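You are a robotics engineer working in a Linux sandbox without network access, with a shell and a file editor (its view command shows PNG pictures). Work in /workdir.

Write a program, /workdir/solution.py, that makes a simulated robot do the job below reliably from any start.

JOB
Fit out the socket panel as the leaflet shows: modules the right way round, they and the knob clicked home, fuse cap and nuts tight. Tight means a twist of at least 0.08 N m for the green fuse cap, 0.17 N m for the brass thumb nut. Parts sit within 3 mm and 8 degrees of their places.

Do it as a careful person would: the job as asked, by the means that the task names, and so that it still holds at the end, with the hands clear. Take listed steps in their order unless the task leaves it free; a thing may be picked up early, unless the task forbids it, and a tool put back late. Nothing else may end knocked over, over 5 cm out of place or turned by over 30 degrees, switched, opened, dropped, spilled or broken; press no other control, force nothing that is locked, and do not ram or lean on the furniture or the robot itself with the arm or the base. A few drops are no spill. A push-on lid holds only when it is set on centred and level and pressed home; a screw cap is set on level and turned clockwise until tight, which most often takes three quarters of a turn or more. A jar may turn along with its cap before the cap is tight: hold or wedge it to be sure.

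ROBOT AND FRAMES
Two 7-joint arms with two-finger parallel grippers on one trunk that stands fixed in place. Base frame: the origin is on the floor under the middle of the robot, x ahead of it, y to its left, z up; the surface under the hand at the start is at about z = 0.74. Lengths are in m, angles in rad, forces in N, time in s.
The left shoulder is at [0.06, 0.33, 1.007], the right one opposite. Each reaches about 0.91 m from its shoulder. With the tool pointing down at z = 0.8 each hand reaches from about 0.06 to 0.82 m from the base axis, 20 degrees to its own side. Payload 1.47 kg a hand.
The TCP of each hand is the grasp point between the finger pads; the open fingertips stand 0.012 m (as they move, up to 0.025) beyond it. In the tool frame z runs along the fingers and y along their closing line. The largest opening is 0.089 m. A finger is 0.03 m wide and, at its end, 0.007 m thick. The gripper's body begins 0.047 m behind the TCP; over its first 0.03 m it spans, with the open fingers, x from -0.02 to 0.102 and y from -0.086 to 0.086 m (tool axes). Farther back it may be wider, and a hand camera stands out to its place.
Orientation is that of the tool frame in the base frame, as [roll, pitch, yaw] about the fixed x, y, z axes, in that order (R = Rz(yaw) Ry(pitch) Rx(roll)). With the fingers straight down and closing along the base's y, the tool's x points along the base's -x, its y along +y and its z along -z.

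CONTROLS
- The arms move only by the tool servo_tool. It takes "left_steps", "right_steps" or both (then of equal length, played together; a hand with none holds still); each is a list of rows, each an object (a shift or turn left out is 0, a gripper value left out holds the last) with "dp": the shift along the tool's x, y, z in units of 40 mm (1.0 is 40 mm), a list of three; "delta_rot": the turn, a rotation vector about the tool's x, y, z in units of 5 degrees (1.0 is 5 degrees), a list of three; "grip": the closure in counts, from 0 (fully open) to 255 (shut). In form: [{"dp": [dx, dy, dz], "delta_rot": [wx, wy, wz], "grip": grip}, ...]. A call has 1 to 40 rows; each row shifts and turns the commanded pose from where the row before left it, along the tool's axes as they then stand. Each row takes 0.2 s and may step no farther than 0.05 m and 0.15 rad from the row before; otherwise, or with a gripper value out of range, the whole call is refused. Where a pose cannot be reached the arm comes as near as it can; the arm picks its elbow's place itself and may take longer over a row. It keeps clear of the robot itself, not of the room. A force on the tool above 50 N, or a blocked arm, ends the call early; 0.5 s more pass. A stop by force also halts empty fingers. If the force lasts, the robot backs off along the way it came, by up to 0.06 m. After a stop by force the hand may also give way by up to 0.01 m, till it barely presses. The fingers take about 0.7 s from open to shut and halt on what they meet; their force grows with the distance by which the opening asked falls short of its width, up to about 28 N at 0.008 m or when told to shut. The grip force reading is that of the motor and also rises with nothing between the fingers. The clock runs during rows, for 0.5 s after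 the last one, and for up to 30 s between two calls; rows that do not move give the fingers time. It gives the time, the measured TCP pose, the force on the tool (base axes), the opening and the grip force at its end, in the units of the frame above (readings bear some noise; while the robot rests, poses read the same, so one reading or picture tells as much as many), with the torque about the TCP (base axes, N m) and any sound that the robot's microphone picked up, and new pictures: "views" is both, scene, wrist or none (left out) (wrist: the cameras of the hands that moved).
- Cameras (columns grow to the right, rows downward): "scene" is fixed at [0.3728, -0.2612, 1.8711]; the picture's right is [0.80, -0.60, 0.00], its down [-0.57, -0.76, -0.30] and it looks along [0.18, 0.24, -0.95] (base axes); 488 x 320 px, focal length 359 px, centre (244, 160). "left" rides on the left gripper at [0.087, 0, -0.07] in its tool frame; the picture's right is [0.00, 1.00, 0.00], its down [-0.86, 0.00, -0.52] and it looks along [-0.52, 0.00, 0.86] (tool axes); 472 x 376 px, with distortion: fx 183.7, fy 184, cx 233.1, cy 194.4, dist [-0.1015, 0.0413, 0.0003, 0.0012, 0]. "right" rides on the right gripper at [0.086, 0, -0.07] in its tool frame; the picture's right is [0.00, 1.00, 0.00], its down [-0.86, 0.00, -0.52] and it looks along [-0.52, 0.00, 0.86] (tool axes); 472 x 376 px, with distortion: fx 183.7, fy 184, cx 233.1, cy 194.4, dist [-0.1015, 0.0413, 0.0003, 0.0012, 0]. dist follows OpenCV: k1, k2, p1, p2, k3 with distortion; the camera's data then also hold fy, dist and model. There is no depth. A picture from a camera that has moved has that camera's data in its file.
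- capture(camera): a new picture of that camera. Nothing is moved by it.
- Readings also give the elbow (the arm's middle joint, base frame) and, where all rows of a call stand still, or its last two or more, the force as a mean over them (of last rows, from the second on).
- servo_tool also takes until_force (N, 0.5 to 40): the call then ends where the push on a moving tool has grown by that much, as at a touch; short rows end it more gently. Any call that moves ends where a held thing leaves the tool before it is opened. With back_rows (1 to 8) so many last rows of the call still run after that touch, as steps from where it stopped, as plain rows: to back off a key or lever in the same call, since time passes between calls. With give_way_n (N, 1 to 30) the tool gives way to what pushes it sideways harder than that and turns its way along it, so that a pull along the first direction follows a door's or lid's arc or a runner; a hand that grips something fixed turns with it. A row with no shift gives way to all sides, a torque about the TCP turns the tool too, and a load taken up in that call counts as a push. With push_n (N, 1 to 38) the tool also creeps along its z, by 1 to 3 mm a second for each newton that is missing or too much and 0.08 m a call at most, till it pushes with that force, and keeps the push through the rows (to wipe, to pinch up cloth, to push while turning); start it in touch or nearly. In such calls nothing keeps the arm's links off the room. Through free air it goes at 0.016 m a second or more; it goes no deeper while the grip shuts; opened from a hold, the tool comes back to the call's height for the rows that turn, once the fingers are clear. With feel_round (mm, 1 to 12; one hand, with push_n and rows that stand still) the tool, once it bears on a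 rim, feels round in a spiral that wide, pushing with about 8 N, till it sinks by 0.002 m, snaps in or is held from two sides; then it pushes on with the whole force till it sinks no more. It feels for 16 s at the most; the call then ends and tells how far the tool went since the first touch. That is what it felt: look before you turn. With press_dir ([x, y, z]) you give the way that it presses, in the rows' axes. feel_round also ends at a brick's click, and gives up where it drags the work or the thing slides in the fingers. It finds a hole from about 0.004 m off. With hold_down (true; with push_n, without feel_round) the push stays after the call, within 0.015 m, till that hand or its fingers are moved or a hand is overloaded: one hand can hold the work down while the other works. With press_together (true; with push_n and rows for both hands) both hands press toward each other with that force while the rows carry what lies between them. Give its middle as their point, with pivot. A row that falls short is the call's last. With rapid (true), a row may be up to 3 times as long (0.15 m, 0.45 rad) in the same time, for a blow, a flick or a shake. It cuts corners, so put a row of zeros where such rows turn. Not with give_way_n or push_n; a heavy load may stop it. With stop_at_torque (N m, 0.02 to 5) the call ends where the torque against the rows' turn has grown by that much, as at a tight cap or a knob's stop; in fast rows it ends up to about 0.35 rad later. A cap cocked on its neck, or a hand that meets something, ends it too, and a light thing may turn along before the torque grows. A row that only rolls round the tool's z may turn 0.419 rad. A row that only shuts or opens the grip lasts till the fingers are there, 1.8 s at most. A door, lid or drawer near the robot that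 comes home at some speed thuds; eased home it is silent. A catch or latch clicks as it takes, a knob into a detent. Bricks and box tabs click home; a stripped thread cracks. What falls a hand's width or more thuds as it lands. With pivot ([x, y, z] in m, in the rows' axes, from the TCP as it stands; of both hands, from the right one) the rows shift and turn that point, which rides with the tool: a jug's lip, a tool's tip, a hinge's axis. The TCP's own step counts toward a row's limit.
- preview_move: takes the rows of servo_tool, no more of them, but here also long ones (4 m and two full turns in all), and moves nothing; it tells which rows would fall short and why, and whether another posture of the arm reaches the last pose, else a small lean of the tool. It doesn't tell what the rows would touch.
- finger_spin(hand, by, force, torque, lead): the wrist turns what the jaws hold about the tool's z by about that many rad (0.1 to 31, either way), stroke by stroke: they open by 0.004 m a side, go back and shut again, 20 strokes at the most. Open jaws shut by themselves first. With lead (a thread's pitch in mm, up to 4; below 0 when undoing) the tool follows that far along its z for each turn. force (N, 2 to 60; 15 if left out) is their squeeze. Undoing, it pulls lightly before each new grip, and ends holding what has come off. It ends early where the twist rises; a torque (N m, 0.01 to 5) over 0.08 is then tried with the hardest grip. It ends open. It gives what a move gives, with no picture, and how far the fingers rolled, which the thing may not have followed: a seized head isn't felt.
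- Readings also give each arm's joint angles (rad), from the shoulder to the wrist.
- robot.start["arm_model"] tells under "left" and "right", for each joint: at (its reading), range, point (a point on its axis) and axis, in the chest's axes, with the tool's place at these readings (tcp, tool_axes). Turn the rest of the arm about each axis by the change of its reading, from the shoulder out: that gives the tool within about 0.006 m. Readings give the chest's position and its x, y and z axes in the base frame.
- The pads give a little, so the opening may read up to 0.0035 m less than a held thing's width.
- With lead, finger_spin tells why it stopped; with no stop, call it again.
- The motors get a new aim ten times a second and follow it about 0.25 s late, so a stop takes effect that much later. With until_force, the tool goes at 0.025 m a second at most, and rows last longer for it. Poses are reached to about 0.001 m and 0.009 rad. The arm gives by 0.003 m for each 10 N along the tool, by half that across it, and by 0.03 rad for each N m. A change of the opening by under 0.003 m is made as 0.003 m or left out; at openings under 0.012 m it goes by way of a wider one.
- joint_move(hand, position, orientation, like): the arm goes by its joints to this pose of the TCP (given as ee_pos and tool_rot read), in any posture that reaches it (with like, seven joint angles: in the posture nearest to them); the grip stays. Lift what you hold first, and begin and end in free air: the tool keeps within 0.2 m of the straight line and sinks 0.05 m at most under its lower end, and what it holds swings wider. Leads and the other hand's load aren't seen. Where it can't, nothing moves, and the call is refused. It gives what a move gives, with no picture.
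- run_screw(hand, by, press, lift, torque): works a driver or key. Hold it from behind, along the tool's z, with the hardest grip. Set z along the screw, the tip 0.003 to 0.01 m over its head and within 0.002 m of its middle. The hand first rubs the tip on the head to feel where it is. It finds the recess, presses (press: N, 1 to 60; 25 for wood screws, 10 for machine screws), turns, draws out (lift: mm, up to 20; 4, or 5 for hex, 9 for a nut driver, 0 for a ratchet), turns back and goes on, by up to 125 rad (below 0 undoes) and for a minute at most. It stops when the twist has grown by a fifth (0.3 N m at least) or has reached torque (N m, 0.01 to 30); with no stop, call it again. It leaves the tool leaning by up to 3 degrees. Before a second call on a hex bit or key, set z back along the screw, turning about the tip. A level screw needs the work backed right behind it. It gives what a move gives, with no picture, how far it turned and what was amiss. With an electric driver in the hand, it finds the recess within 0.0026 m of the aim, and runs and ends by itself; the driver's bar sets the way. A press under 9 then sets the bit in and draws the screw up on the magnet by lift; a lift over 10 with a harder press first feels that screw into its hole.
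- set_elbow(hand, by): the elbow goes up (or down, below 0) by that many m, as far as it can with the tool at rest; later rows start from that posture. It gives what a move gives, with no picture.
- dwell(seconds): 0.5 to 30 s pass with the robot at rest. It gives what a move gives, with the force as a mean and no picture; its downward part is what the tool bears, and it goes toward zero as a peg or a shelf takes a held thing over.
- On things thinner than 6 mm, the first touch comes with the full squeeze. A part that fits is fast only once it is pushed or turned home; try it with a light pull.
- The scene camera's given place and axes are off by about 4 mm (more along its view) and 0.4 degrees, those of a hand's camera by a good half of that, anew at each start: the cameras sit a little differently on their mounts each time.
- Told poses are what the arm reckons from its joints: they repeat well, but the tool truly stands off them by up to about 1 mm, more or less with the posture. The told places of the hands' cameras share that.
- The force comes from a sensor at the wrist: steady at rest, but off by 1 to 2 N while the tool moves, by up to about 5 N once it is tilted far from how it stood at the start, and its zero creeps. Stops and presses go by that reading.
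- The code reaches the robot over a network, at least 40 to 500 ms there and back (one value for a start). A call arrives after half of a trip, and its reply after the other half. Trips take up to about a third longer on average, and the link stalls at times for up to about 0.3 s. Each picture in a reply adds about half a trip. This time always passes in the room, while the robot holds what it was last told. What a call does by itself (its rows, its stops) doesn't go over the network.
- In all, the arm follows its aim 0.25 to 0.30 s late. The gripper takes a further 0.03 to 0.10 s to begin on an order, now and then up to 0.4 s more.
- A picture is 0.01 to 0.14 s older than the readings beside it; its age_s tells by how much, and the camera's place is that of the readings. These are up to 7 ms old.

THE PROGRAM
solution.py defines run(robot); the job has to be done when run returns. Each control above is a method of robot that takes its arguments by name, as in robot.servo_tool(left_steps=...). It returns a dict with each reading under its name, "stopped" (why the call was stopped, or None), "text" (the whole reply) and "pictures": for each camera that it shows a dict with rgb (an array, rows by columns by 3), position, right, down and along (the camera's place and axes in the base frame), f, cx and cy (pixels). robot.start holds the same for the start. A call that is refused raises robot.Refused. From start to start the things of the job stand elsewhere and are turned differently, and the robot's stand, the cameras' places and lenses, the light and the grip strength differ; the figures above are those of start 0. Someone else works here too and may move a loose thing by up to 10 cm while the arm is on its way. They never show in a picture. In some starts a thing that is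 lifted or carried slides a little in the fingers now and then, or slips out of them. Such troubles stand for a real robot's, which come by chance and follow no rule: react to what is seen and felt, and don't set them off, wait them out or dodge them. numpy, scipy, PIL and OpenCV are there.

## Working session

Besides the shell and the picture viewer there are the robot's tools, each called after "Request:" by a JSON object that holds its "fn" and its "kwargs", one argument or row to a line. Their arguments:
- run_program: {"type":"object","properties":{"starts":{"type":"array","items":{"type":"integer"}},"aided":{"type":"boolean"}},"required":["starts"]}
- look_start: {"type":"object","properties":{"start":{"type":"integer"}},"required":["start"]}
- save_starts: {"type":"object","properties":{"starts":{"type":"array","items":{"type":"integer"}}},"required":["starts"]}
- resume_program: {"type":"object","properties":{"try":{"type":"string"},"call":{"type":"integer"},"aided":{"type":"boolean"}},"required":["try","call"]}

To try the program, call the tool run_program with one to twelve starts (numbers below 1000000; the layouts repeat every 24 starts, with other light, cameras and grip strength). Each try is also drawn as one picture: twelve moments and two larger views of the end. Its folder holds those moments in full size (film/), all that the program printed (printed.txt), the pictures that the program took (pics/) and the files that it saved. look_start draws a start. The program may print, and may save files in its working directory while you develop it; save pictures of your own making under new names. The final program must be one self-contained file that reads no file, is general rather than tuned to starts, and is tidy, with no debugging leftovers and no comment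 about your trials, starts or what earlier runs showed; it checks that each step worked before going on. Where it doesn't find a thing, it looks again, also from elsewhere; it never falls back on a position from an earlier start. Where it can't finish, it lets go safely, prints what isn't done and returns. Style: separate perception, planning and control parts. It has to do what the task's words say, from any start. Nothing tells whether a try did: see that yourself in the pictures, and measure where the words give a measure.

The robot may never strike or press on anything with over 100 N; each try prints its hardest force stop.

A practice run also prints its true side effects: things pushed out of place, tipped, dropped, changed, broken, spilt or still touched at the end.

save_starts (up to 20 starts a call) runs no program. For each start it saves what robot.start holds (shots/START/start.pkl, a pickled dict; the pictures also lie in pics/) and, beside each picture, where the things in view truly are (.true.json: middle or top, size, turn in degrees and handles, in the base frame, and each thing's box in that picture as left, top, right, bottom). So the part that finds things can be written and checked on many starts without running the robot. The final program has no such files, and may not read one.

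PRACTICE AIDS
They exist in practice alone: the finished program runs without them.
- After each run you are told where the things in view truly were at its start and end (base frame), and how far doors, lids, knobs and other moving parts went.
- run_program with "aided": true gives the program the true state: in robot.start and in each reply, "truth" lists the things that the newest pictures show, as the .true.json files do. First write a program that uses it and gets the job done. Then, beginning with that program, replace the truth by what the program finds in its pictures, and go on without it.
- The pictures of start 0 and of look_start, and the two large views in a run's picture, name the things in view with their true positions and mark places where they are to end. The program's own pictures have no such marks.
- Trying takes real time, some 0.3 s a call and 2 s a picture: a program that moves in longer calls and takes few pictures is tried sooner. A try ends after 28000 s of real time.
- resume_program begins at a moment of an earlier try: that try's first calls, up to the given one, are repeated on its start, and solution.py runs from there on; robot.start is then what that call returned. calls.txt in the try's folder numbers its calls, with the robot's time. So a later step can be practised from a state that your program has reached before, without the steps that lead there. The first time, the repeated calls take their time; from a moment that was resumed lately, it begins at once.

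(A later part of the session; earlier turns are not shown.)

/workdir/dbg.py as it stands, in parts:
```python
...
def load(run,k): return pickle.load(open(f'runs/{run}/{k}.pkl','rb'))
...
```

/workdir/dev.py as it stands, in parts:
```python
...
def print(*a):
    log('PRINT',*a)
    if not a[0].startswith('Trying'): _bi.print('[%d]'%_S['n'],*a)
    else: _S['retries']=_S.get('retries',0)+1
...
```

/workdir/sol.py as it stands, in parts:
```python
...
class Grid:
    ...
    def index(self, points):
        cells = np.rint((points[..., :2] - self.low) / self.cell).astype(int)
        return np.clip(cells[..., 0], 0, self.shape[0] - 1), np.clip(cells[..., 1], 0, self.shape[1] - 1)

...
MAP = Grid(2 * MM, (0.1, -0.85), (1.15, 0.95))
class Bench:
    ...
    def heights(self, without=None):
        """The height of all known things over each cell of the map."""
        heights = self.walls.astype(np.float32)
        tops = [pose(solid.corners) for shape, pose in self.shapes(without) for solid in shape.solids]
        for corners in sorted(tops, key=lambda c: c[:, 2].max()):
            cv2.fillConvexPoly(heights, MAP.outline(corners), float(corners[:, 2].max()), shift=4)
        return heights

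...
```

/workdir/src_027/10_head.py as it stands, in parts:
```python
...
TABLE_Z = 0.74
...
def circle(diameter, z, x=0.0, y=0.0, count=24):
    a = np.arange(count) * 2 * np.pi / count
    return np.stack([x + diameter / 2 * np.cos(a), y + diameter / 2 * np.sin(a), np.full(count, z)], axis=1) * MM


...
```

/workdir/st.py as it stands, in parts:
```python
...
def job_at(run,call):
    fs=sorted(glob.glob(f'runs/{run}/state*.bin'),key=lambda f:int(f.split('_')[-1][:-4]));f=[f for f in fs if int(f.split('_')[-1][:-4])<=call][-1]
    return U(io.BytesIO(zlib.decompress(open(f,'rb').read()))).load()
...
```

View /workdir/v/a.png

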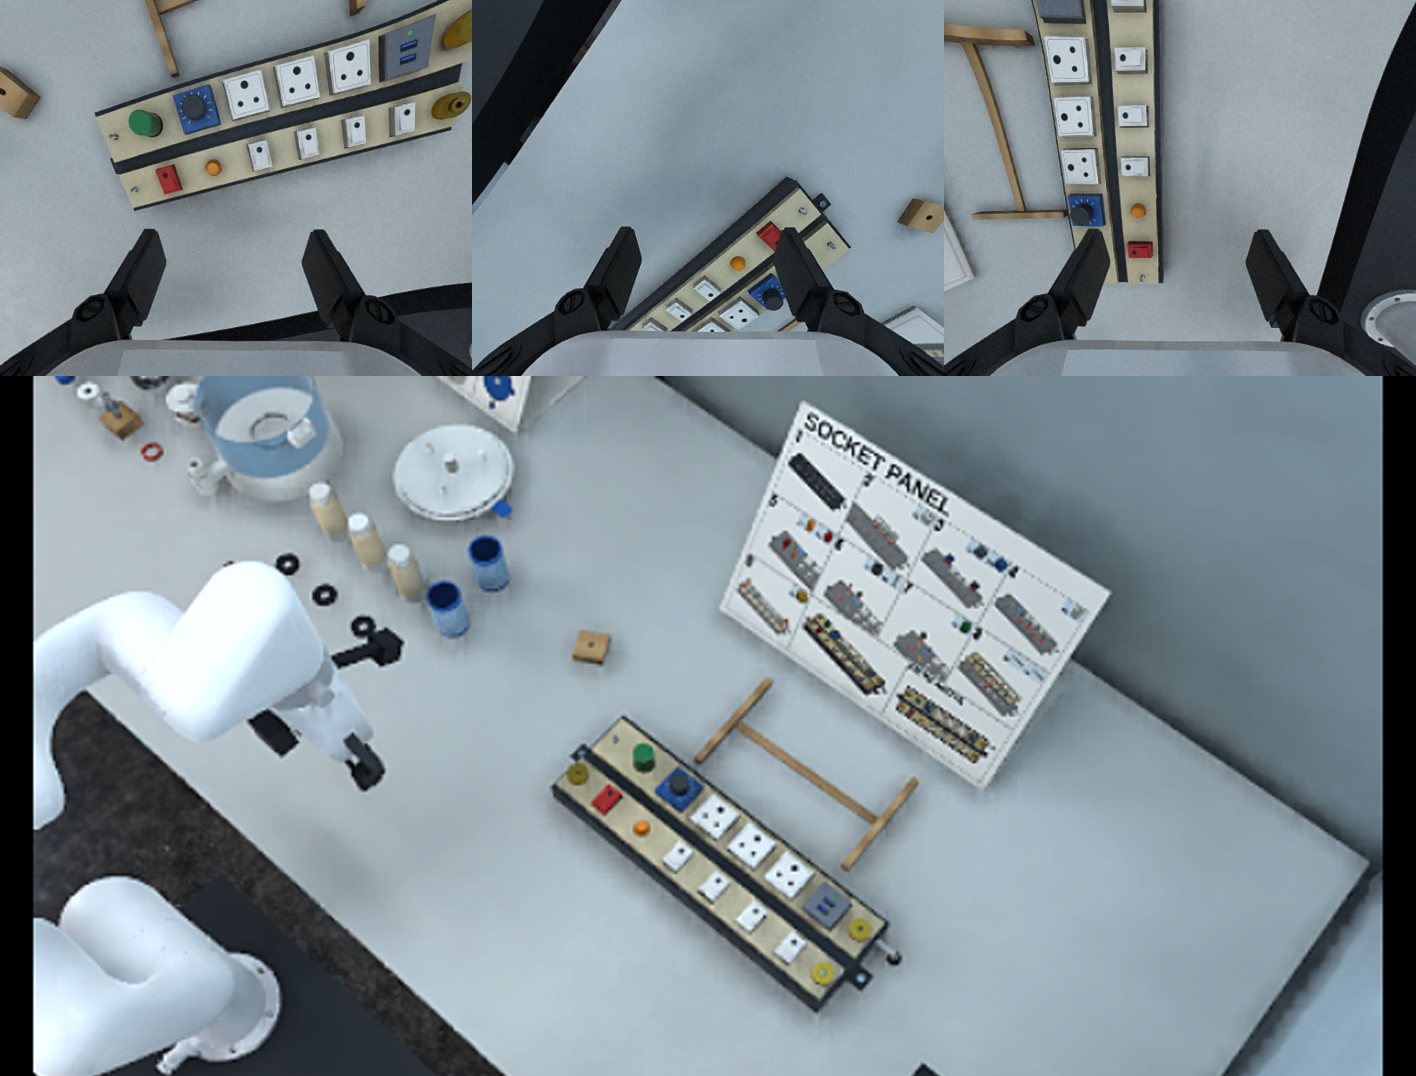

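```bash
cd /workdir && ls runs/027_start31/pics | head -5; cat runs/027_start31/pics/000_scene.json 2>/dev/null | head -c 600; cat src/20_view.py; cat src/27_parts.py
```

```text
000_left.json
000_left.png
000_right.json
000_right.png
000_scene.json
{"position": [0.1591, -0.3258, 2.1172], "right": [0.6546, -0.756, 0.0], "down": [-0.6956, -0.6023, -0.3915], "along": [0.296, 0.2563, -0.9202], "f": 439.6, "cx": 244.0, "cy": 160.0, "age_s": 0.034}
# ======================================================================================================
# Perception
# ======================================================================================================

HAND_ROW = 328  # below this row a hand camera sees only the gripper's body


def sample(image, pixels):
    """The image's values at the pixels, interpolated; zero outside of it."""
    flat = np.ascontiguousarray(pixels, np.float32).reshape(-1, 2)
    count = len(flat)
    padded = np.zeros((count // 1024 + 1, 1024, 2), np.float32)
    padded.reshape(-1, 2)[:count] = flat
    values = cv2.remap(image, padded, None, cv2.INTER_LINEAR).reshape(-1, *image.shape[2:])
    return values[:count].reshape(pixels.shape[:-1] + image.shape[2:])


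class View:
    """A picture with its camera. The mount is the camera's error of place and axes, in its own frame."""

    def __init__(self, picture, mount=None, tool=None, opening=None):
        u, _, vt = np.linalg.svd(np.column_stack([picture[k] for k in ("right", "down", "along")]))
        self.told = Pose(u @ vt, picture["position"])
        self.focal = np.array([picture["f"], picture.get("fy", picture["f"])], float)
        self.middle = np.array([picture["cx"], picture["cy"]], float) - 0.5
        self.dist = np.asarray(picture.get("dist", np.zeros(5)), float)
        self.image = np.asarray(picture["rgb"], np.float32)
        self.fingers = [] if tool is None else [(solid, tool) for solid in finger_solids(opening)]
        self.tool, self.screens = tool, self.fingers
        self.set_mount(np.zeros(6) if mount is None else mount)
        smooth = cv2.GaussianBlur(self.image, (0, 0), 0.6)
        self.slope_u = cv2.Scharr(smooth, -1, 1, 0) / 32
        self.slope_v = cv2.Scharr(smooth, -1, 0, 1) / 32
        self.noise = float(np.percentile(np.sqrt((self.slope_u ** 2 + self.slope_v ** 2).mean(axis=2)), 40))
        self._ridges = self._colours = self._open = None

    def set_mount(self, mount):
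        self.pose = self.told * Pose(turn(mount[3:]), mount[:3])
        self.eye = self.pose.p

    def project(self, points):
        local = (np.asarray(points, float) - self.eye) @ self.pose.R
        depth = np.maximum(local[..., 2], 1e-3)
        x, y = np.clip(local[..., 0] / depth, -3, 3), np.clip(local[..., 1] / depth, -3, 3)
        k1, k2, p1, p2, k3 = self.dist
        r2 = x * x + y * y
        radial = 1 + r2 * (k1 + r2 * (k2 + r2 * k3))
        bent = np.stack([x * radial + 2 * p1 * x * y + p2 * (r2 + 2 * x * x),
                         y * radial + 2 * p2 * x * y + p1 * (r2 + 2 * y * y)], axis=-1)
        return self.middle + self.focal * bent

    def outline(self, points):
        return cv2.convexHull(np.rint(self.project(points)).astype(np.int32))

    def covered_by(self, shapes, margin):
        """An image that tells where the shapes show at their poses, or within margin pixels."""
        covered = np.zeros(self.image.shape[:2], np.uint8)
        for shape, pose in shapes:
            for solid in shape.solids:
                cv2.fillConvexPoly(covered, self.outline(pose(solid.corners)), 1)
        return cv2.dilate(covered, np.ones((2 * margin + 1,) * 2, np.uint8)) > 0

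    def pixel_size(self, points):
        return np.linalg.norm(points - self.eye, axis=-1) / self.focal[0]

    def inside(self, pixels, border=3):
        height, width = self.image.shape[:2]
        u, v = pixels[..., 0], pixels[..., 1]
        return (u > border) & (v > border) & (u < width - 1 - border) & (v < height - 1 - border)

    def behind(self, shapes):
        """The same view, knowing that these shapes at their poses hide what lies behind them."""
        view = copy.copy(self)
        view.screens = self.screens + [(solid, pose) for shape, pose in shapes for solid in shape.solids]
        return view

    def shows(self, points, pixels):
        """Which of the points are in the picture and not hidden by the camera's own hand or a known thing."""
        shown = self.inside(pixels)
        if self.tool is not None:
            shown &= pixels[..., 1] < HAND_ROW
        for solid, pose in self.screens:
            back = pose.inverse()
            shown &= ~solid.hides(back(points), back(self.eye))
        return shown

    def open_area(self):
        """An image that is 1 where the camera's own hand does not cover the picture."""
        if self._open is None:
            self._open = np.ones(self.image.shape[:2], np.float32)
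            if self.tool is not None:
                self._open[HAND_ROW:] = 0
                for solid, pose in self.fingers:
                    cv2.fillConvexPoly(self._open, self.outline(pose(solid.corners)), 0)
                self._open = cv2.erode(self._open, np.ones((13, 13), np.uint8))
        return self._open

    def colours(self, evened=False):
        """The picture in units of the bench top's colour; if evened, with the soft shadows on it taken out."""
        if self._colours is None:
            pixels = self.project(Grid(15 * MM, (0.3, -0.45), (0.85, 0.5)).at_height(TABLE_Z))
            values = sample(self.image, pixels)[sample(self.open_area(), pixels) > 0.99]
            if len(values) < 20:
                values = self.image[::8, ::8].reshape(-1, 3)
            low, high = np.percentile(values.mean(axis=1), [55, 90])
            bench = np.median(values[(values.mean(axis=1) >= low) & (values.mean(axis=1) <= high)], axis=0)
            colours = self.image / np.maximum(bench, 1)
            light = colours.mean(axis=2)
            bare = (np.ptp(colours, axis=2) < 0.13 * light) & (light > 0.6) & (light < 1.12) & (self.open_area() > 0)
            share, shade = (cv2.GaussianBlur(np.float32(a), (0, 0), 20) for a in (bare, bare * light))
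            self._colours = colours, (share + 0.1) / (shade + 0.095)
        colours, gain = self._colours
        return colours * gain[..., None] if evened else colours

    def ridges(self, soft):
        """The structure tensor of the picture, scaled to about 1 on the crest of every clear edge."""
        if self._ridges is None:
            u, v = self.slope_u, self.slope_v
            tensor = np.dstack([(u * u).mean(axis=2), (u * v).mean(axis=2), (v * v).mean(axis=2)])
            peak = cv2.dilate(tensor[..., 0] + tensor[..., 2], np.ones((3, 3), np.uint8))
            tensor /= (peak + (2.2 * self.noise) ** 2)[..., None]
            self._ridges = tensor, cv2.GaussianBlur(tensor, (0, 0), 0.8)
        return self._ridges[soft]

    def edge_strength(self, pixels, normals, soft=False):
        tensor = sample(self.ridges(soft), pixels)
        a, b = normals[..., 0], normals[..., 1]
        return tensor[..., 0] * a * a + 2 * tensor[..., 1] * a * b + tensor[..., 2] * b * b

    def nearest_edges(self, pixels, normals, shade, reach):
        """For each pixel, how far along its normal the best fitting edge lies, and how clear that is."""
        steps = np.arange(-np.ceil(2 * reach) - 1, np.ceil(2 * reach) + 2) / 2
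        line = pixels[:, None] + steps[:, None] * normals[:, None]
        slope = (sample(self.slope_u, line) * normals[:, None, :1]
                 + sample(self.slope_v, line) * normals[:, None, 1:])
        size = np.sqrt((slope ** 2).mean(axis=2))
        size[slope.mean(axis=2) * shade[:, None] < 0] = 0
        before, here, after = size[:, :-2], size[:, 1:-1], size[:, 2:]
        clear = here ** 2 / (here ** 2 + (3 * self.noise) ** 2) * ((here >= before) & (here > after))
        merit = clear * (here / (here.max(axis=1, keepdims=True) + 1e-6)) ** 0.3
        merit *= np.exp(-0.5 * (steps[1:-1] / reach) ** 2)
        pick = np.arange(len(pixels)), merit.argmax(axis=1)
        curve = np.minimum(before[pick] - 2 * here[pick] + after[pick], -1e-6)
        offset = steps[1:-1][pick[1]] + np.clip(0.25 * (before[pick] - after[pick]) / curve, -0.25, 0.25)
        return offset, clear[pick]


def edges_in_view(shape, pose, view):
    """The shape's edge points that the view shows: their places, pixels, normals in the picture and shades."""
    index = shape.seen_from(pose.inverse()(view.eye))
    points = pose(shape.points[index])
    pixels = view.project(points)
    shown = view.shows(points, pixels)
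    index, points, pixels = index[shown], points[shown], pixels[shown]
    along = unit(view.project(points + 0.2 * MM * shape.along[index] @ pose.R.T) - pixels)
    return points, pixels, np.stack([along[:, 1], -along[:, 0]], axis=1), shape.shade[index]


def slide_search(shape, pose, views, radius, step=2 * MM, ways=(EX, EY)):
    """Slides the pose along the ways, by up to radius; gives the best match of edges and the pose where it is."""
    shifts = np.mgrid[(slice(-radius, radius + 1e-6, step),) * len(ways)].reshape(len(ways), -1).T
    shifts = shifts[np.linalg.norm(shifts, axis=1) <= radius * 1.1]
    total, count = np.zeros(len(shifts)), 3
    for view in views:
        points, pixels, normals, _ = edges_in_view(shape, pose, view)
        if len(points):
            rate = np.stack([view.project(points + MM * way) - pixels for way in ways]) / MM
            total += view.edge_strength(pixels + np.tensordot(shifts, rate, 1), normals, soft=True).sum(axis=1)
            count += len(points)
    return total.max() / count, pose.shifted(shifts[total.argmax()] @ np.array(ways))


def fit_pose(shape, pose, views, spread, reaches=(3, 2, 1.5, 1.2), axes=np.eye(3)):
    """Moves the pose until the shape's edges lie on those of the views.

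    spread is how far the pose may be off, in three shifts and three turns along the given axes.
    """
    moved = np.zeros(6)
    for reach in reaches:
        centre = pose(shape.centre)
        matrix, vector = np.diag(1 / np.square(spread)), -moved / np.square(spread)
        for view in views:
            points, pixels, normals, shade = edges_in_view(shape, pose, view)
            if len(points) == 0:
                continue
            offset, clear = view.nearest_edges(pixels, normals, shade, reach)
            rate = np.stack([((view.project(points + 0.1 * MM * axis) - pixels) * normals).sum(axis=1)
                             for axis in axes.T], axis=1) / (0.1 * MM)
            rate = np.hstack([rate, np.cross((points - centre) @ axes, rate)])
            weight = clear / (1 + (offset / (0.5 * reach)) ** 2) ** 2
            matrix = matrix + rate.T @ (rate * weight[:, None])
            vector = vector + rate.T @ (weight * offset)
        step = np.linalg.solve(matrix, vector)
        moved += step
        pose = pose.turned(turn(axes @ step[3:]), centre).shifted(axes @ step[:3])
    return pose


def edge_match(shape, pose, views, soft=False):
    """The share, from 0 to 1, of the shape's edges that the views bear out."""
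    strengths = [view.edge_strength(*edges_in_view(shape, pose, view)[1:3], soft) for view in views]
    strengths = np.concatenate(strengths + [[]])
    return float(strengths.sum() / (len(strengths) + 3))



GOOD_MATCH, FAIR_MATCH = 0.32, 0.22
WARMTH, LIGHTNESS = (1, -1, 0), (0, 0, 1)  # weights of the colour traits


def colour_traits(colours):
    logs = np.log(np.asarray(colours) + 0.03)
    return np.stack([logs[..., 0] - logs[..., 1], logs[..., 2] - logs[..., 1], logs.mean(axis=-1)], axis=-1)


def likeness(kind, colours):
    """How much the colours, from 0 to 1, are those of the kind."""
    own = colour_traits(kind.colour)
    off = colour_traits(colours) - own
    tint = np.linalg.norm(off[..., :2], axis=-1) / (0.06 + 0.25 * np.linalg.norm(own[:2]))
    shade = np.minimum(off[..., 2], 0) / 0.13 if kind.colour == WHITE else off[..., 2] / 0.35
    return np.exp(-0.5 * (tint ** 2 + shade ** 2))


def likeness_at(kind, view, pixels):
    return likeness(kind, sample(view.colours(evened=kind.colour == WHITE), pixels))


def best_views(points, views, count=3):
    """The views that show the point, or the points, largest."""
    points, sizes = np.atleast_2d(points), {}
    for view in views:
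        pixels = view.project(points)
        sizes[view] = (view.inside(pixels, 12) & view.shows(points, pixels)) @ view.pixel_size(points) ** -2
    return sorted((view for view in views if sizes[view]), key=sizes.get, reverse=True)[:count]


def blend(points, views, measure):
    """The mean of measure(view, pixels) at the points, over the views that show them; close views count most."""
    total, weights = 0.0, 0.02
    for view in views:
        pixels = view.project(points)
        weight = (sample(view.open_area(), pixels) > 0.99) * (MM / view.pixel_size(points)) ** 2
        total, weights = total + weight * measure(view, pixels), weights + weight
    return total / weights


def sightings(kind, views, grid, floor):
    """The places on the grid, best first, where a patch of the kind's colour and size lies over the floor."""
    points = grid.at_height(floor + 0.7 * kind.size[2])
    shares = blend(points, views, lambda view, pixels: likeness_at(kind, view, pixels))
    patches = ndimage.white_tophat(shares, size=round(0.07 / grid.cell))
    patches = ndimage.gaussian_filter(patches, kind.size[:2].mean() / 4 / grid.cell)
    peaks = (patches == ndimage.maximum_filter(patches, size=round(0.022 / grid.cell))) & (patches > 0.1)
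    return points[peaks][np.argsort(-patches[peaks])]


def resting(kind, R, centre, floor):
    """The pose of a part that is turned by R and rests on the floor, with its middle over centre."""
    p = centre - R @ kind.body.centre
    return Pose(R, (p[0], p[1], floor - (kind.body.corners @ R[2]).min()))


def rests(kind):
    """The turns that give the kind's plain body all its different looks on a level top."""
    steps = np.arange(0, 180, 10) * DEG
    square = abs(kind.size[0] - kind.size[1]) < MM
    standing = [turn(yaw * EZ) for yaw in (steps[:1] if kind.round else steps[:9] if square else steps)]
    if kind is FUSE_STAND:
        return standing
    return standing + [turn(yaw * EZ) @ turn(np.pi / 2 * EX) for yaw in steps]


def ways_round(kind):
    """The turns about its middle that leave the kind's plain body much the same."""
    if kind in (NUT, FUSE, FUSE_STAND):
        return [np.eye(3)]
    if kind.round:
        return [np.eye(3), turn(np.pi * EX)]
    return [Q for Q in Rotation.create_group("O").as_matrix().round()
            if np.abs(np.abs(Q) @ kind.size - kind.size).max() < 3 * MM]


def colour_match(kind, pose, views):
    """How much, from 0 to 1, the part's upper side has the kind's colour."""
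    points = pose(kind.body.centre + (kind.body.points - kind.body.centre) * 0.75)
    points = points[points[:, 2] >= np.percentile(points[:, 2], 70) - 0.1 * MM]
    values = []
    for view in views:
        pixels = view.project(points)
        values.append(likeness_at(kind, view, pixels[view.shows(points, pixels)]))
    values = np.concatenate(values + [[]])
    return float(values.sum() / (len(values) + 1))


def face_evidence(kind, pose, views):
    """Above 0 where the views show the marks on the part's face, below 0 where they show it without them."""
    xy = np.mgrid[-20:21, -20:21].reshape(2, -1).T
    xy = xy[(np.abs(xy) <= kind.size[:2] / MM / 2 - 2.5).all(axis=1)]
    pattern = sum(shade * np.clip(0.5 + (size / 2 - np.linalg.norm(xy - (x, y), axis=1)) / 2.5, 0, 1)
                  for x, y, size, shade in kind.marks)
    points = pose(np.c_[xy, np.full(len(xy), kind.face)] * MM)
    middle, evidence = points.mean(axis=0), 0.0
    channel = 0 if kind is RED_SWITCH else 1  # a dark dot on red shows in the red channel alone
    for view in views:
        facing = unit(view.eye - middle) @ pose.R[:, 2]
        pixels = view.project(points)
        shown = view.shows(points, pixels)
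        if facing > 0.3 and shown.mean() > 0.8:
            wanted, seen = pattern[shown], sample(view.colours(), pixels[shown])[:, channel]
            agreement = np.cov(wanted, seen)[0, 1] / wanted.std() / np.hypot(seen.std(), 0.025)
            evidence += (agreement - 0.35) * min(1.0, facing * (1.3 * MM / view.pixel_size(middle)) ** 2)
    return evidence


def bore_evidence(kind, pose, views):
    """Above 0 where the views show a dark bore in the part's foot or a plain top, below 0 for the reverse."""
    evidence = 0.0
    for z, outward in ((0, -1), (kind.size[2] / MM, 1)):
        rings = pose([circle(size, z) for size in (0.4 * kind.bore, (kind.bore + kind.size[0] / MM) / 2)])
        middle = rings[0].mean(axis=0)
        for view in views:
            facing, pixels = outward * unit(view.eye - middle) @ pose.R[:, 2], view.project(rings)
            if facing > 0.45 and view.shows(rings[0], pixels[0]).all():
                inner, outer = np.median(sample(view.colours(), pixels).mean(axis=2), axis=1)
                plain = min(inner / np.clip(outer, 0.02, 1.2 * np.mean(kind.colour)), 1.0)
                evidence += outward * (plain - 0.62) * min(1.0, facing * (1.3 * MM / view.pixel_size(middle)) ** 2)
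    return evidence


def outline_misfit(kind, pose, view):
    """By how many pixels one end of a coloured part is blunter or sharper than its shape would show."""
    drawn = view.project(pose(kind.shape.corners))
    spans = [np.arange(low - 3, high + 3, 0.25) for low, high in zip(drawn.min(axis=0), drawn.max(axis=0))]
    pixels = np.dstack(np.meshgrid(*spans))
    seen = pixels[ndimage.binary_opening(likeness_at(kind, view, pixels) > 0.2, iterations=2)]
    if len(seen) == 0:
        return 0.0
    ways = circle(2000, 0, count=32)[:, :2].T
    gaps = np.fft.rfft((seen @ ways).max(axis=0) - (drawn @ ways).max(axis=0)) / 16
    return float(np.linalg.norm(gaps[3:8:2]))


def settle(kind, pose, views, shape=None):
    shape = shape or kind.shape
    return fit_pose(shape, pose, views, level_spread(2 * MM, 5 * DEG), (2.5, 1.5, 1.2))


def orient(part):
    """Decides from the part's views which way round it is; face down only once all other faces look blank."""
    kind, floor = part.kind, part.pose(part.kind.body.corners)[:, 2].min()
    views = best_views(part.centre, part.views, 8)
    options = []
    for Q in ways_round(kind):
        pose = settle(kind, resting(kind, part.pose.R @ Q, part.centre, floor), views[:3])
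        if kind.marks:
            evidence = -0.25 if pose.R[2, 2] < -0.5 else face_evidence(kind, pose, views) + 0.02 * pose.R[2, 2]
        elif kind.bore:
            evidence = bore_evidence(kind, pose, views)
        else:
            evidence = -sum(outline_misfit(kind, pose, view) * (0.8 * MM / view.pixel_size(part.centre)) ** 2
                            for view in views[:3]) / 3
        options.append((evidence, pose))
    options.sort(key=lambda option: -option[0])
    part.pose = options[0][1]
    lead = options[0][0] - options[1][0] if len(options) > 1 else np.inf
    part.sure = lead > 0.2 and (options[0][0] > 0.2 or not kind.marks)


def part_match(kind, pose, views):
    return edge_match(kind.body, pose, views) * np.sqrt(colour_match(kind, pose, views))


def examine(kind, place, views, floor):
    """The part of this kind that best explains what the views show at the place."""
    near = best_views(place, views)
    if not near:
        return None
    radius = 1.5 * MM * round(kind.size.max() / (4 * MM))
    tries = [slide_search(kind.body, resting(kind, R, place, floor), near, radius, 1.5 * MM) for R in rests(kind)]
    tries.sort(key=lambda t: -t[0])
    poses = [settle(kind, pose, near, kind.body) for _, pose in tries[:4]]
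    matches = [part_match(kind, pose, near) for pose in poses]
    return Part(kind, poses[int(np.argmax(matches))], max(matches), views=list(views))


def fit_any_way(shape, starts, views, radius, ways, count):
    """Poses for a shape that may lie tilted: the starts that slide into place best, each fitted freely."""
    tries = sorted((slide_search(shape, start, views, radius, ways=ways) for start in starts), key=lambda t: -t[0])
    spread = np.repeat([4 * MM, 20 * DEG], 3)
    return [fit_pose(shape, pose, views, spread, (5, 4, 3, 3, 2, 2, 1.5)) for _, pose in tries[:count]]


def examine_perched(kind, place, views):
    """The part of this kind that best explains the views, with its middle near the place and turned any way."""
    turns = rests(kind) + list(Rotation.random(40 if kind.round else 160, random_state=0).as_matrix())
    starts = [Pose(R, place - R @ kind.body.centre) for R in turns]
    poses = fit_any_way(kind.body, starts, views, 12 * MM, (EX, EY, EZ), 16)
    matches = [part_match(kind, pose, views) for pose in poses]
    return Part(kind, poses[int(np.argmax(matches))], max(matches), True, perched=True)


def plate_match(kind, pose, views):
    rails = pose([(x * (kind.size[0] / 2 - 3 * MM), y, 4 * MM) for x in (-1, 1) for y in np.linspace(-0.2, 0.2, 40)])
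    colour = np.mean(blend(rails, views, lambda view, pixels: likeness_at(kind, view, pixels)))
    return edge_match(kind.shape, pose, views) * min(1.0, colour / 0.2)


def find_plate(kind, views, floors, others):
    """The plate of this kind, lying on one of the floors or else perched, or None. others are plates that are known."""
    masks = {view: np.float32(likeness(kind, view.colours()) * ~view.covered_by(others, 2)) for view in views}

    def roughs(z):
        rough = find_slab(views, masks, kind.shape, kind.windows, z)
        return [rough * level_pose(0, 0, z - kind.size[2], yaw) for yaw in (0, np.pi)]

    def lies_flat(pose):
        lowest = np.sort(pose(kind.body.corners)[:, 2])[:4]
        return any(np.abs(lowest - floor).max() < 2.5 * MM for floor in floors)

    starts = [rough.shifted((floor - floors[0]) * EZ) for rough in roughs(floors[0] + kind.size[2]) for floor in floors]
    near = best_views(starts[0](kind.skin), views, 5)
    poses = [settle_slab(kind.shape, start, near) for start in starts]
    found = [Part(kind, pose, plate_match(kind, pose, near), True) for pose in poses]
    if max(plate.match for plate in found) < 0.6:
        for z in TABLE_Z + np.arange(14, 65, 12) * MM:
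            starts = [rough * Pose(turn(np.array([pitch, roll, 0]) * DEG)) for rough in roughs(z)
                      for pitch in (-4, 0, 4) for roll in range(-80, 81, 20)]
            near = best_views(starts[0](kind.skin), views, 5)
            found += [Part(kind, pose, plate_match(kind, pose, near) - 0.08, True, perched=True)
                      for pose in fit_any_way(kind.shape, starts, near, 24 * MM, (EX, EY), 5) if not lies_flat(pose)]
    plate = max(found, key=lambda plate: plate.match)
    if plate.pose.R[2, 2] < 0:
        plate.pose = plate.pose.turned(turn(np.pi * plate.pose.R[:, 1]), plate.centre)
    return plate if plate.match > 0.33 else None


def trait_map(views, points, known, weights, limit):
    """A weighted sum of the colour traits at the points, kept within limit, with the known shapes blanked."""
    def measure(view, pixels):
        traits = colour_traits(view.colours()) * ~view.covered_by(known, 2)[..., None]
        return sample(np.clip(traits @ np.float32(weights), -limit, limit), pixels)

    return np.float32(blend(points, views, measure))


def find_standing_fuse(views, grid, known, bare):
    """What looks most like the fuse standing on a bare cell of the grid: a bluish top over a dark foot."""
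    dips = []
    for z, weights, limit, size in ((2 * MM, LIGHTNESS, 1.0, 0.02), (31.5 * MM, WARMTH, 0.15, 0.011)):
        image = trait_map(views, grid.at_height(TABLE_Z + z), known, weights, limit)
        image = ndimage.gaussian_filter(image, 1.5 * MM / grid.cell)
        width = 2 * round(size / grid.cell / 2) + 1
        dips.append(np.minimum(*(ndimage.black_tophat(image, size) for size in ((1, width), (width, 1)))))
    match = bare * np.sqrt(np.minimum(dips[0], 6 * dips[1]) * np.minimum(dips[1], dips[0]))
    at = np.unravel_index(match.argmax(), grid.shape)
    return Part(FUSE, level_pose(*grid.xy[at], TABLE_Z), np.tanh(6 * match[at]), True, list(views))


def find_lying_fuse(views, grid, known, bare):
    """What looks most like the fuse lying on a bare cell of the grid: a light cream middle between bluish ends."""
    def mean(image, weights):
        return cv2.filter2D(image, -1, weights / weights.sum())

    points, found = grid.at_height(TABLE_Z + 4 * MM), []
    tint, light = trait_map(views, points, known, WARMTH, 0.15), trait_map(views, points, known, LIGHTNESS, 2.0)
    reach = round(0.022 / grid.cell)
    offsets = np.dstack(np.mgrid[-reach:reach + 1, -reach:reach + 1]) * grid.cell / MM
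    for yaw in np.arange(0, 180, 3) * DEG:
        along, across = np.moveaxis(offsets @ turn(yaw * EZ)[:2, :2], -1, 0)
        window = (abs(along) < 20) & (abs(across) < 9)
        rod = np.interp(abs(along), (8, 10, 15, 17), (1, -0.7, -0.7, 0)) * np.interp(abs(across), (1.5, 4), (1, 0))
        level, square = mean(tint, window), mean(tint ** 2, window)
        pattern = window * (rod - rod[window].mean()) / rod[window].std() / window.sum()
        match = cv2.filter2D(tint, -1, pattern) / np.sqrt(np.maximum(square - level ** 2, 0) + 0.02 ** 2)
        for way in (-1, 1):
            match -= np.clip(0.12 + 3 * (mean(tint, np.maximum(-rod, 0) * (along * way > 0)) - level), 0, 1)
        flanks = window & (abs(along) < 10) & (abs(across) > 4)
        match -= np.clip(0.2 - 2 * (mean(light, np.maximum(rod, 0)) - mean(light, flanks)), 0, 1)
        at = np.unravel_index((bare * match).argmax(), grid.shape)
        pose = resting(FUSE, turn(yaw * EZ) @ turn(np.pi / 2 * EY), np.r_[grid.xy[at], 0], TABLE_Z)
        found.append(Part(FUSE, pose, bare[at] * match[at] - 0.08, True, list(views)))
    return max(found, key=lambda part: part.match)


def find_again(part, view, known=()):
    """Fits the part anew, near where it was among the known shapes; tells whether the view shows it there."""
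    kind, views = part.kind, [view]
    shape = kind.shape if part.sure else kind.body

    def merit(pose):
        marks = face_evidence(kind, pose, views) if kind.marks and part.sure else 0
        moved = np.linalg.norm(pose(shape.centre) - part.pose(shape.centre))
        return edge_match(shape, pose, views) + 0.3 * marks - 5 * moved + (colour_match(kind, pose, views) > 0.08)

    if kind in PLATES:
        pose = settle_slab(kind.shape, part.pose, views)
        there = edge_match(kind.shape, pose, views) > 0.4
    elif kind is FUSE:
        grid = Grid(0.7 * MM, part.centre[:2] - 0.035, part.centre[:2] + 0.035)
        finder = find_standing_fuse if part.upright else find_lying_fuse
        found = finder(part.views + views, grid, known, np.linalg.norm(grid.xy - part.centre[:2], axis=2) < 0.012)
        pose = max((found.pose, found.pose.turned(turn(np.pi * EZ), found.centre)),
                   key=lambda pose: pose.R[:, 2] @ part.pose.R[:, 2])
        there = found.match > 0.15 and np.linalg.norm(pose.p - part.pose.p) < 7 * MM
    else:
        turns = (0,) if kind.round and part.upright else (-12, -6, 0, 6, 12)
        starts = [slide_search(shape, part.pose.turned(turn(yaw * DEG * EZ), part.centre), views, 20 * MM, 1.2 * MM)[1]
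                  for yaw in turns]
        pose = max((settle(kind, start, views, shape) for start in starts + [part.pose]), key=merit)
        edges = max(edge_match(kind.body, pose, views), edge_match(shape, pose, views))
        there = edges > 0.35 and colour_match(kind, pose, views) > 0.08
        if kind.round and part.upright:
            pose = Pose(part.pose.R, pose.p)
    if there:
        part.pose = pose
        part.views.append(view)
    return there


def find_held(kind, expected, view):
    """The pose of a held part, which may have slid down between the pads; a plate may also have turned there.

    One view does not tell a slide from a shift toward the camera's side, and of the two a slide is likelier.
    """
    if kind is FUSE:  # its metal ends hardly show between the fingers
        return expected
    axes = view.tool.R
    shifts, turns = ((2, 0.4, 0.5), (0.4, 2, 0.4)) if kind in PLATES else ((1.5, 0.3, 0.01), (0.01, 0.01, 0.01))
    spread = np.r_[np.multiply(shifts, MM), np.multiply(turns, DEG)]
    moves = [x * MM * axes[:, 0] for x in range(-3, 2)] + [-slid * MM * EZ for slid in range(2, 13)]
    merits = [edge_match(kind.shape, expected.shifted(move), [view], soft=True) - 5 * np.linalg.norm(move)
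              - 0.035 * (move[2] < -1.9 * MM) for move in moves]
    return fit_pose(kind.shape, expected.shifted(moves[np.argmax(merits)]), [view], spread, axes=axes)


def clutter_heights(views, known, grid):
    """How high things reach that are neither the bench top nor among the known shapes."""
    masks = []
    for view in views:
        traits = colour_traits(cv2.GaussianBlur(view.colours(), (0, 0), 1))
        edges = np.sqrt((view.slope_u ** 2 + view.slope_v ** 2).mean(axis=2)) > 5 * view.noise
        mask = np.uint8((np.linalg.norm(traits[..., :2], axis=2) > 0.13) | (traits[..., 2] < -0.8) | edges)
        mask[view.covered_by(known, 3)] = 0
        masks.append(cv2.morphologyEx(mask, cv2.MORPH_CLOSE, np.ones((13, 13), np.uint8)).astype(np.float32))
    heights, step = np.full(grid.shape, TABLE_Z), 12 * MM
    solid = np.ones(grid.shape, bool)
    for level in range(16):
        points = grid.at_height(TABLE_Z + (level + 0.5) * step)[solid]
        seen, covered = np.zeros(len(points)), np.zeros(len(points))
        for view, mask in zip(views, masks):
            pixels = view.project(points)
            shown = (sample(view.open_area(), pixels) > 0.99) * (MM / view.pixel_size(points)) ** 2
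            seen += shown
            covered += shown * sample(mask, pixels)
        solid[solid] = (covered >= 0.75 * seen) & ((seen > 0) | (level > 0))
        heights[solid] += step
        if not solid.any():
            break
    return np.where(solid, 1.05, heights)
```

```bash
cd /workdir && cat > e.py <<'E'
from dbg import *
import json,cv2
c=json.load(open('runs/027_start31/pics/000_scene.json'))
# film image 640x400, picture area 610 wide
for u,v in ((228,563),(590,648),(288,565),(447,625)):
    U=((u/1416*640)-15)/610*488;V=((v-376)/1416*640)/400*320
    d=np.array(c['along'])+np.array(c['right'])*(U-c['cx'])/c['f']+np.array(c['down'])*(V-c['cy'])/c['f']
    p=np.array(c['position']);print((p+d*(0.746-p[2])/d[2]).round(3).tolist())
a=[cv2.imread('runs/027_start31/film/'+n)[30:200,30:260] for n in ('09_1524s.png','10_1878s.png')]
cv2.imwrite('v/a.png',cv2.resize(np.clip(np.hstack(a)*1.5,0,255).astype(np.uint8),None,fx=2.5,fy=2.5,interpolation=cv2.INTER_CUBIC))
E
python3 e.py
```

```text
[0.46, 0.789, 0.746]
[0.682, 0.33, 0.746]
[0.51, 0.726, 0.746]
[0.585, 0.496, 0.746]
```

View /workdir/v/a.png

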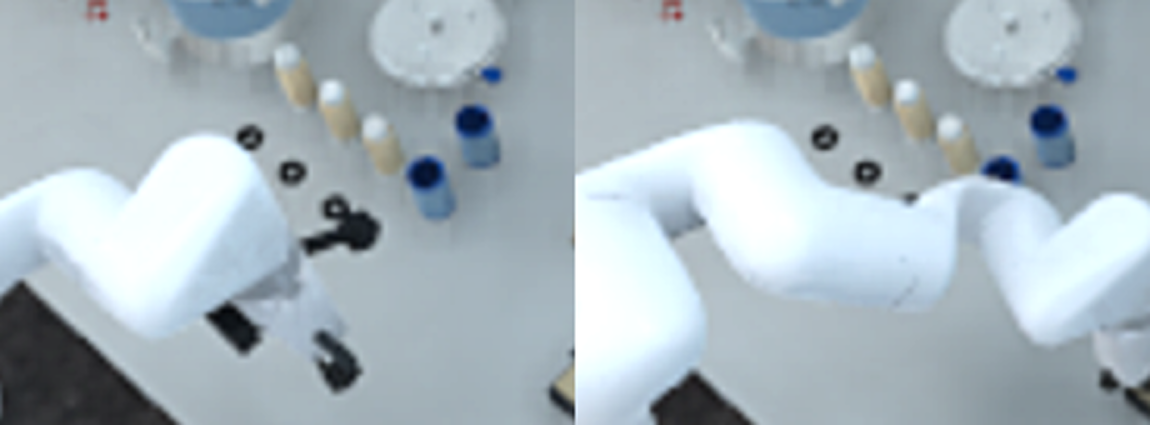

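```bash
cd /workdir && cat > e.py <<'E'
from st import *
ims=[]
for r in ('027_start31','027_start24','027_start27','027_start29'):
    b=job_at(r,40).bench;h=np.maximum(b.heights(),b.clutter);print(r,b.panel.p.round(3).tolist())
    im=cv2.applyColorMap(np.uint8(np.clip((h-TABLE_Z)/0.2,0,1)**.5*255),cv2.COLORMAP_JET)[::-1,::-1].copy()
    i,j=MAP.index(np.array([0.46,0.789,0]));cv2.circle(im,(int(h.shape[1]-1-j),int(h.shape[0]-1-i)),6,(255,255,255),2)
    ims.append(cv2.resize(im,None,fx=.7,fy=.7))
cv2.imwrite('v/a.png',np.vstack([np.hstack(ims[:2]),np.hstack(ims[2:])]))
E
python3 e.py; sed -n 1,195p src/10_head.py | grep -n "^def \|^class \|    def " | tr '\n' ';'; sed -n '/^class Grid/,/^$/p' src/10_head.py; grep -A22 "^class Grid" src/10_head.py | tail -20
```

```text
027_start31 [0.562, 0.02, 0.74]
027_start24 [0.563, -0.03, 0.74]
027_start27 [0.563, 0.121, 0.74]
027_start29 [0.563, 0.02, 0.74]
28:def unit(v):;33:def wrap(angle):;37:def turn(vector):;42:def turn_vector(matrix):;46:def turn_onto(a, b):;52:def angle_between(a, b):;56:def heading(v):;60:class Pose:;63:    def __init__(self, R=None, p=(0, 0, 0)):;67:    def __call__(self, points):;70:    def __mul__(self, other):;73:    def inverse(self):;76:    def shifted(self, by):;79:    def turned(self, R, about):;83:def level_pose(x, y, z, yaw=0.0):;87:class Solid:;90:    def __init__(self, corners):;95:    def creases(self):;104:    def hides(self, points, eye):;114:def rectangle(size_x, size_y, z, x=0.0, y=0.0):;120:def circle(diameter, z, x=0.0, y=0.0, count=24):;125:def block(size_x, size_y, low, high, x=0.0, y=0.0):;129:def cylinder(diameter, low, high, x=0.0, y=0.0):;133:def surface_points(solids, spacing):;145:class Shape:;152:    def __init__(self, solids, outlines=(), spacing=2.5 * MM, edges=None):;171: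    def _sample(ends, normals, shade, spacing):;177:    def joined(cls, members, near, radius):;186:    def seen_from(self, eye):;
```

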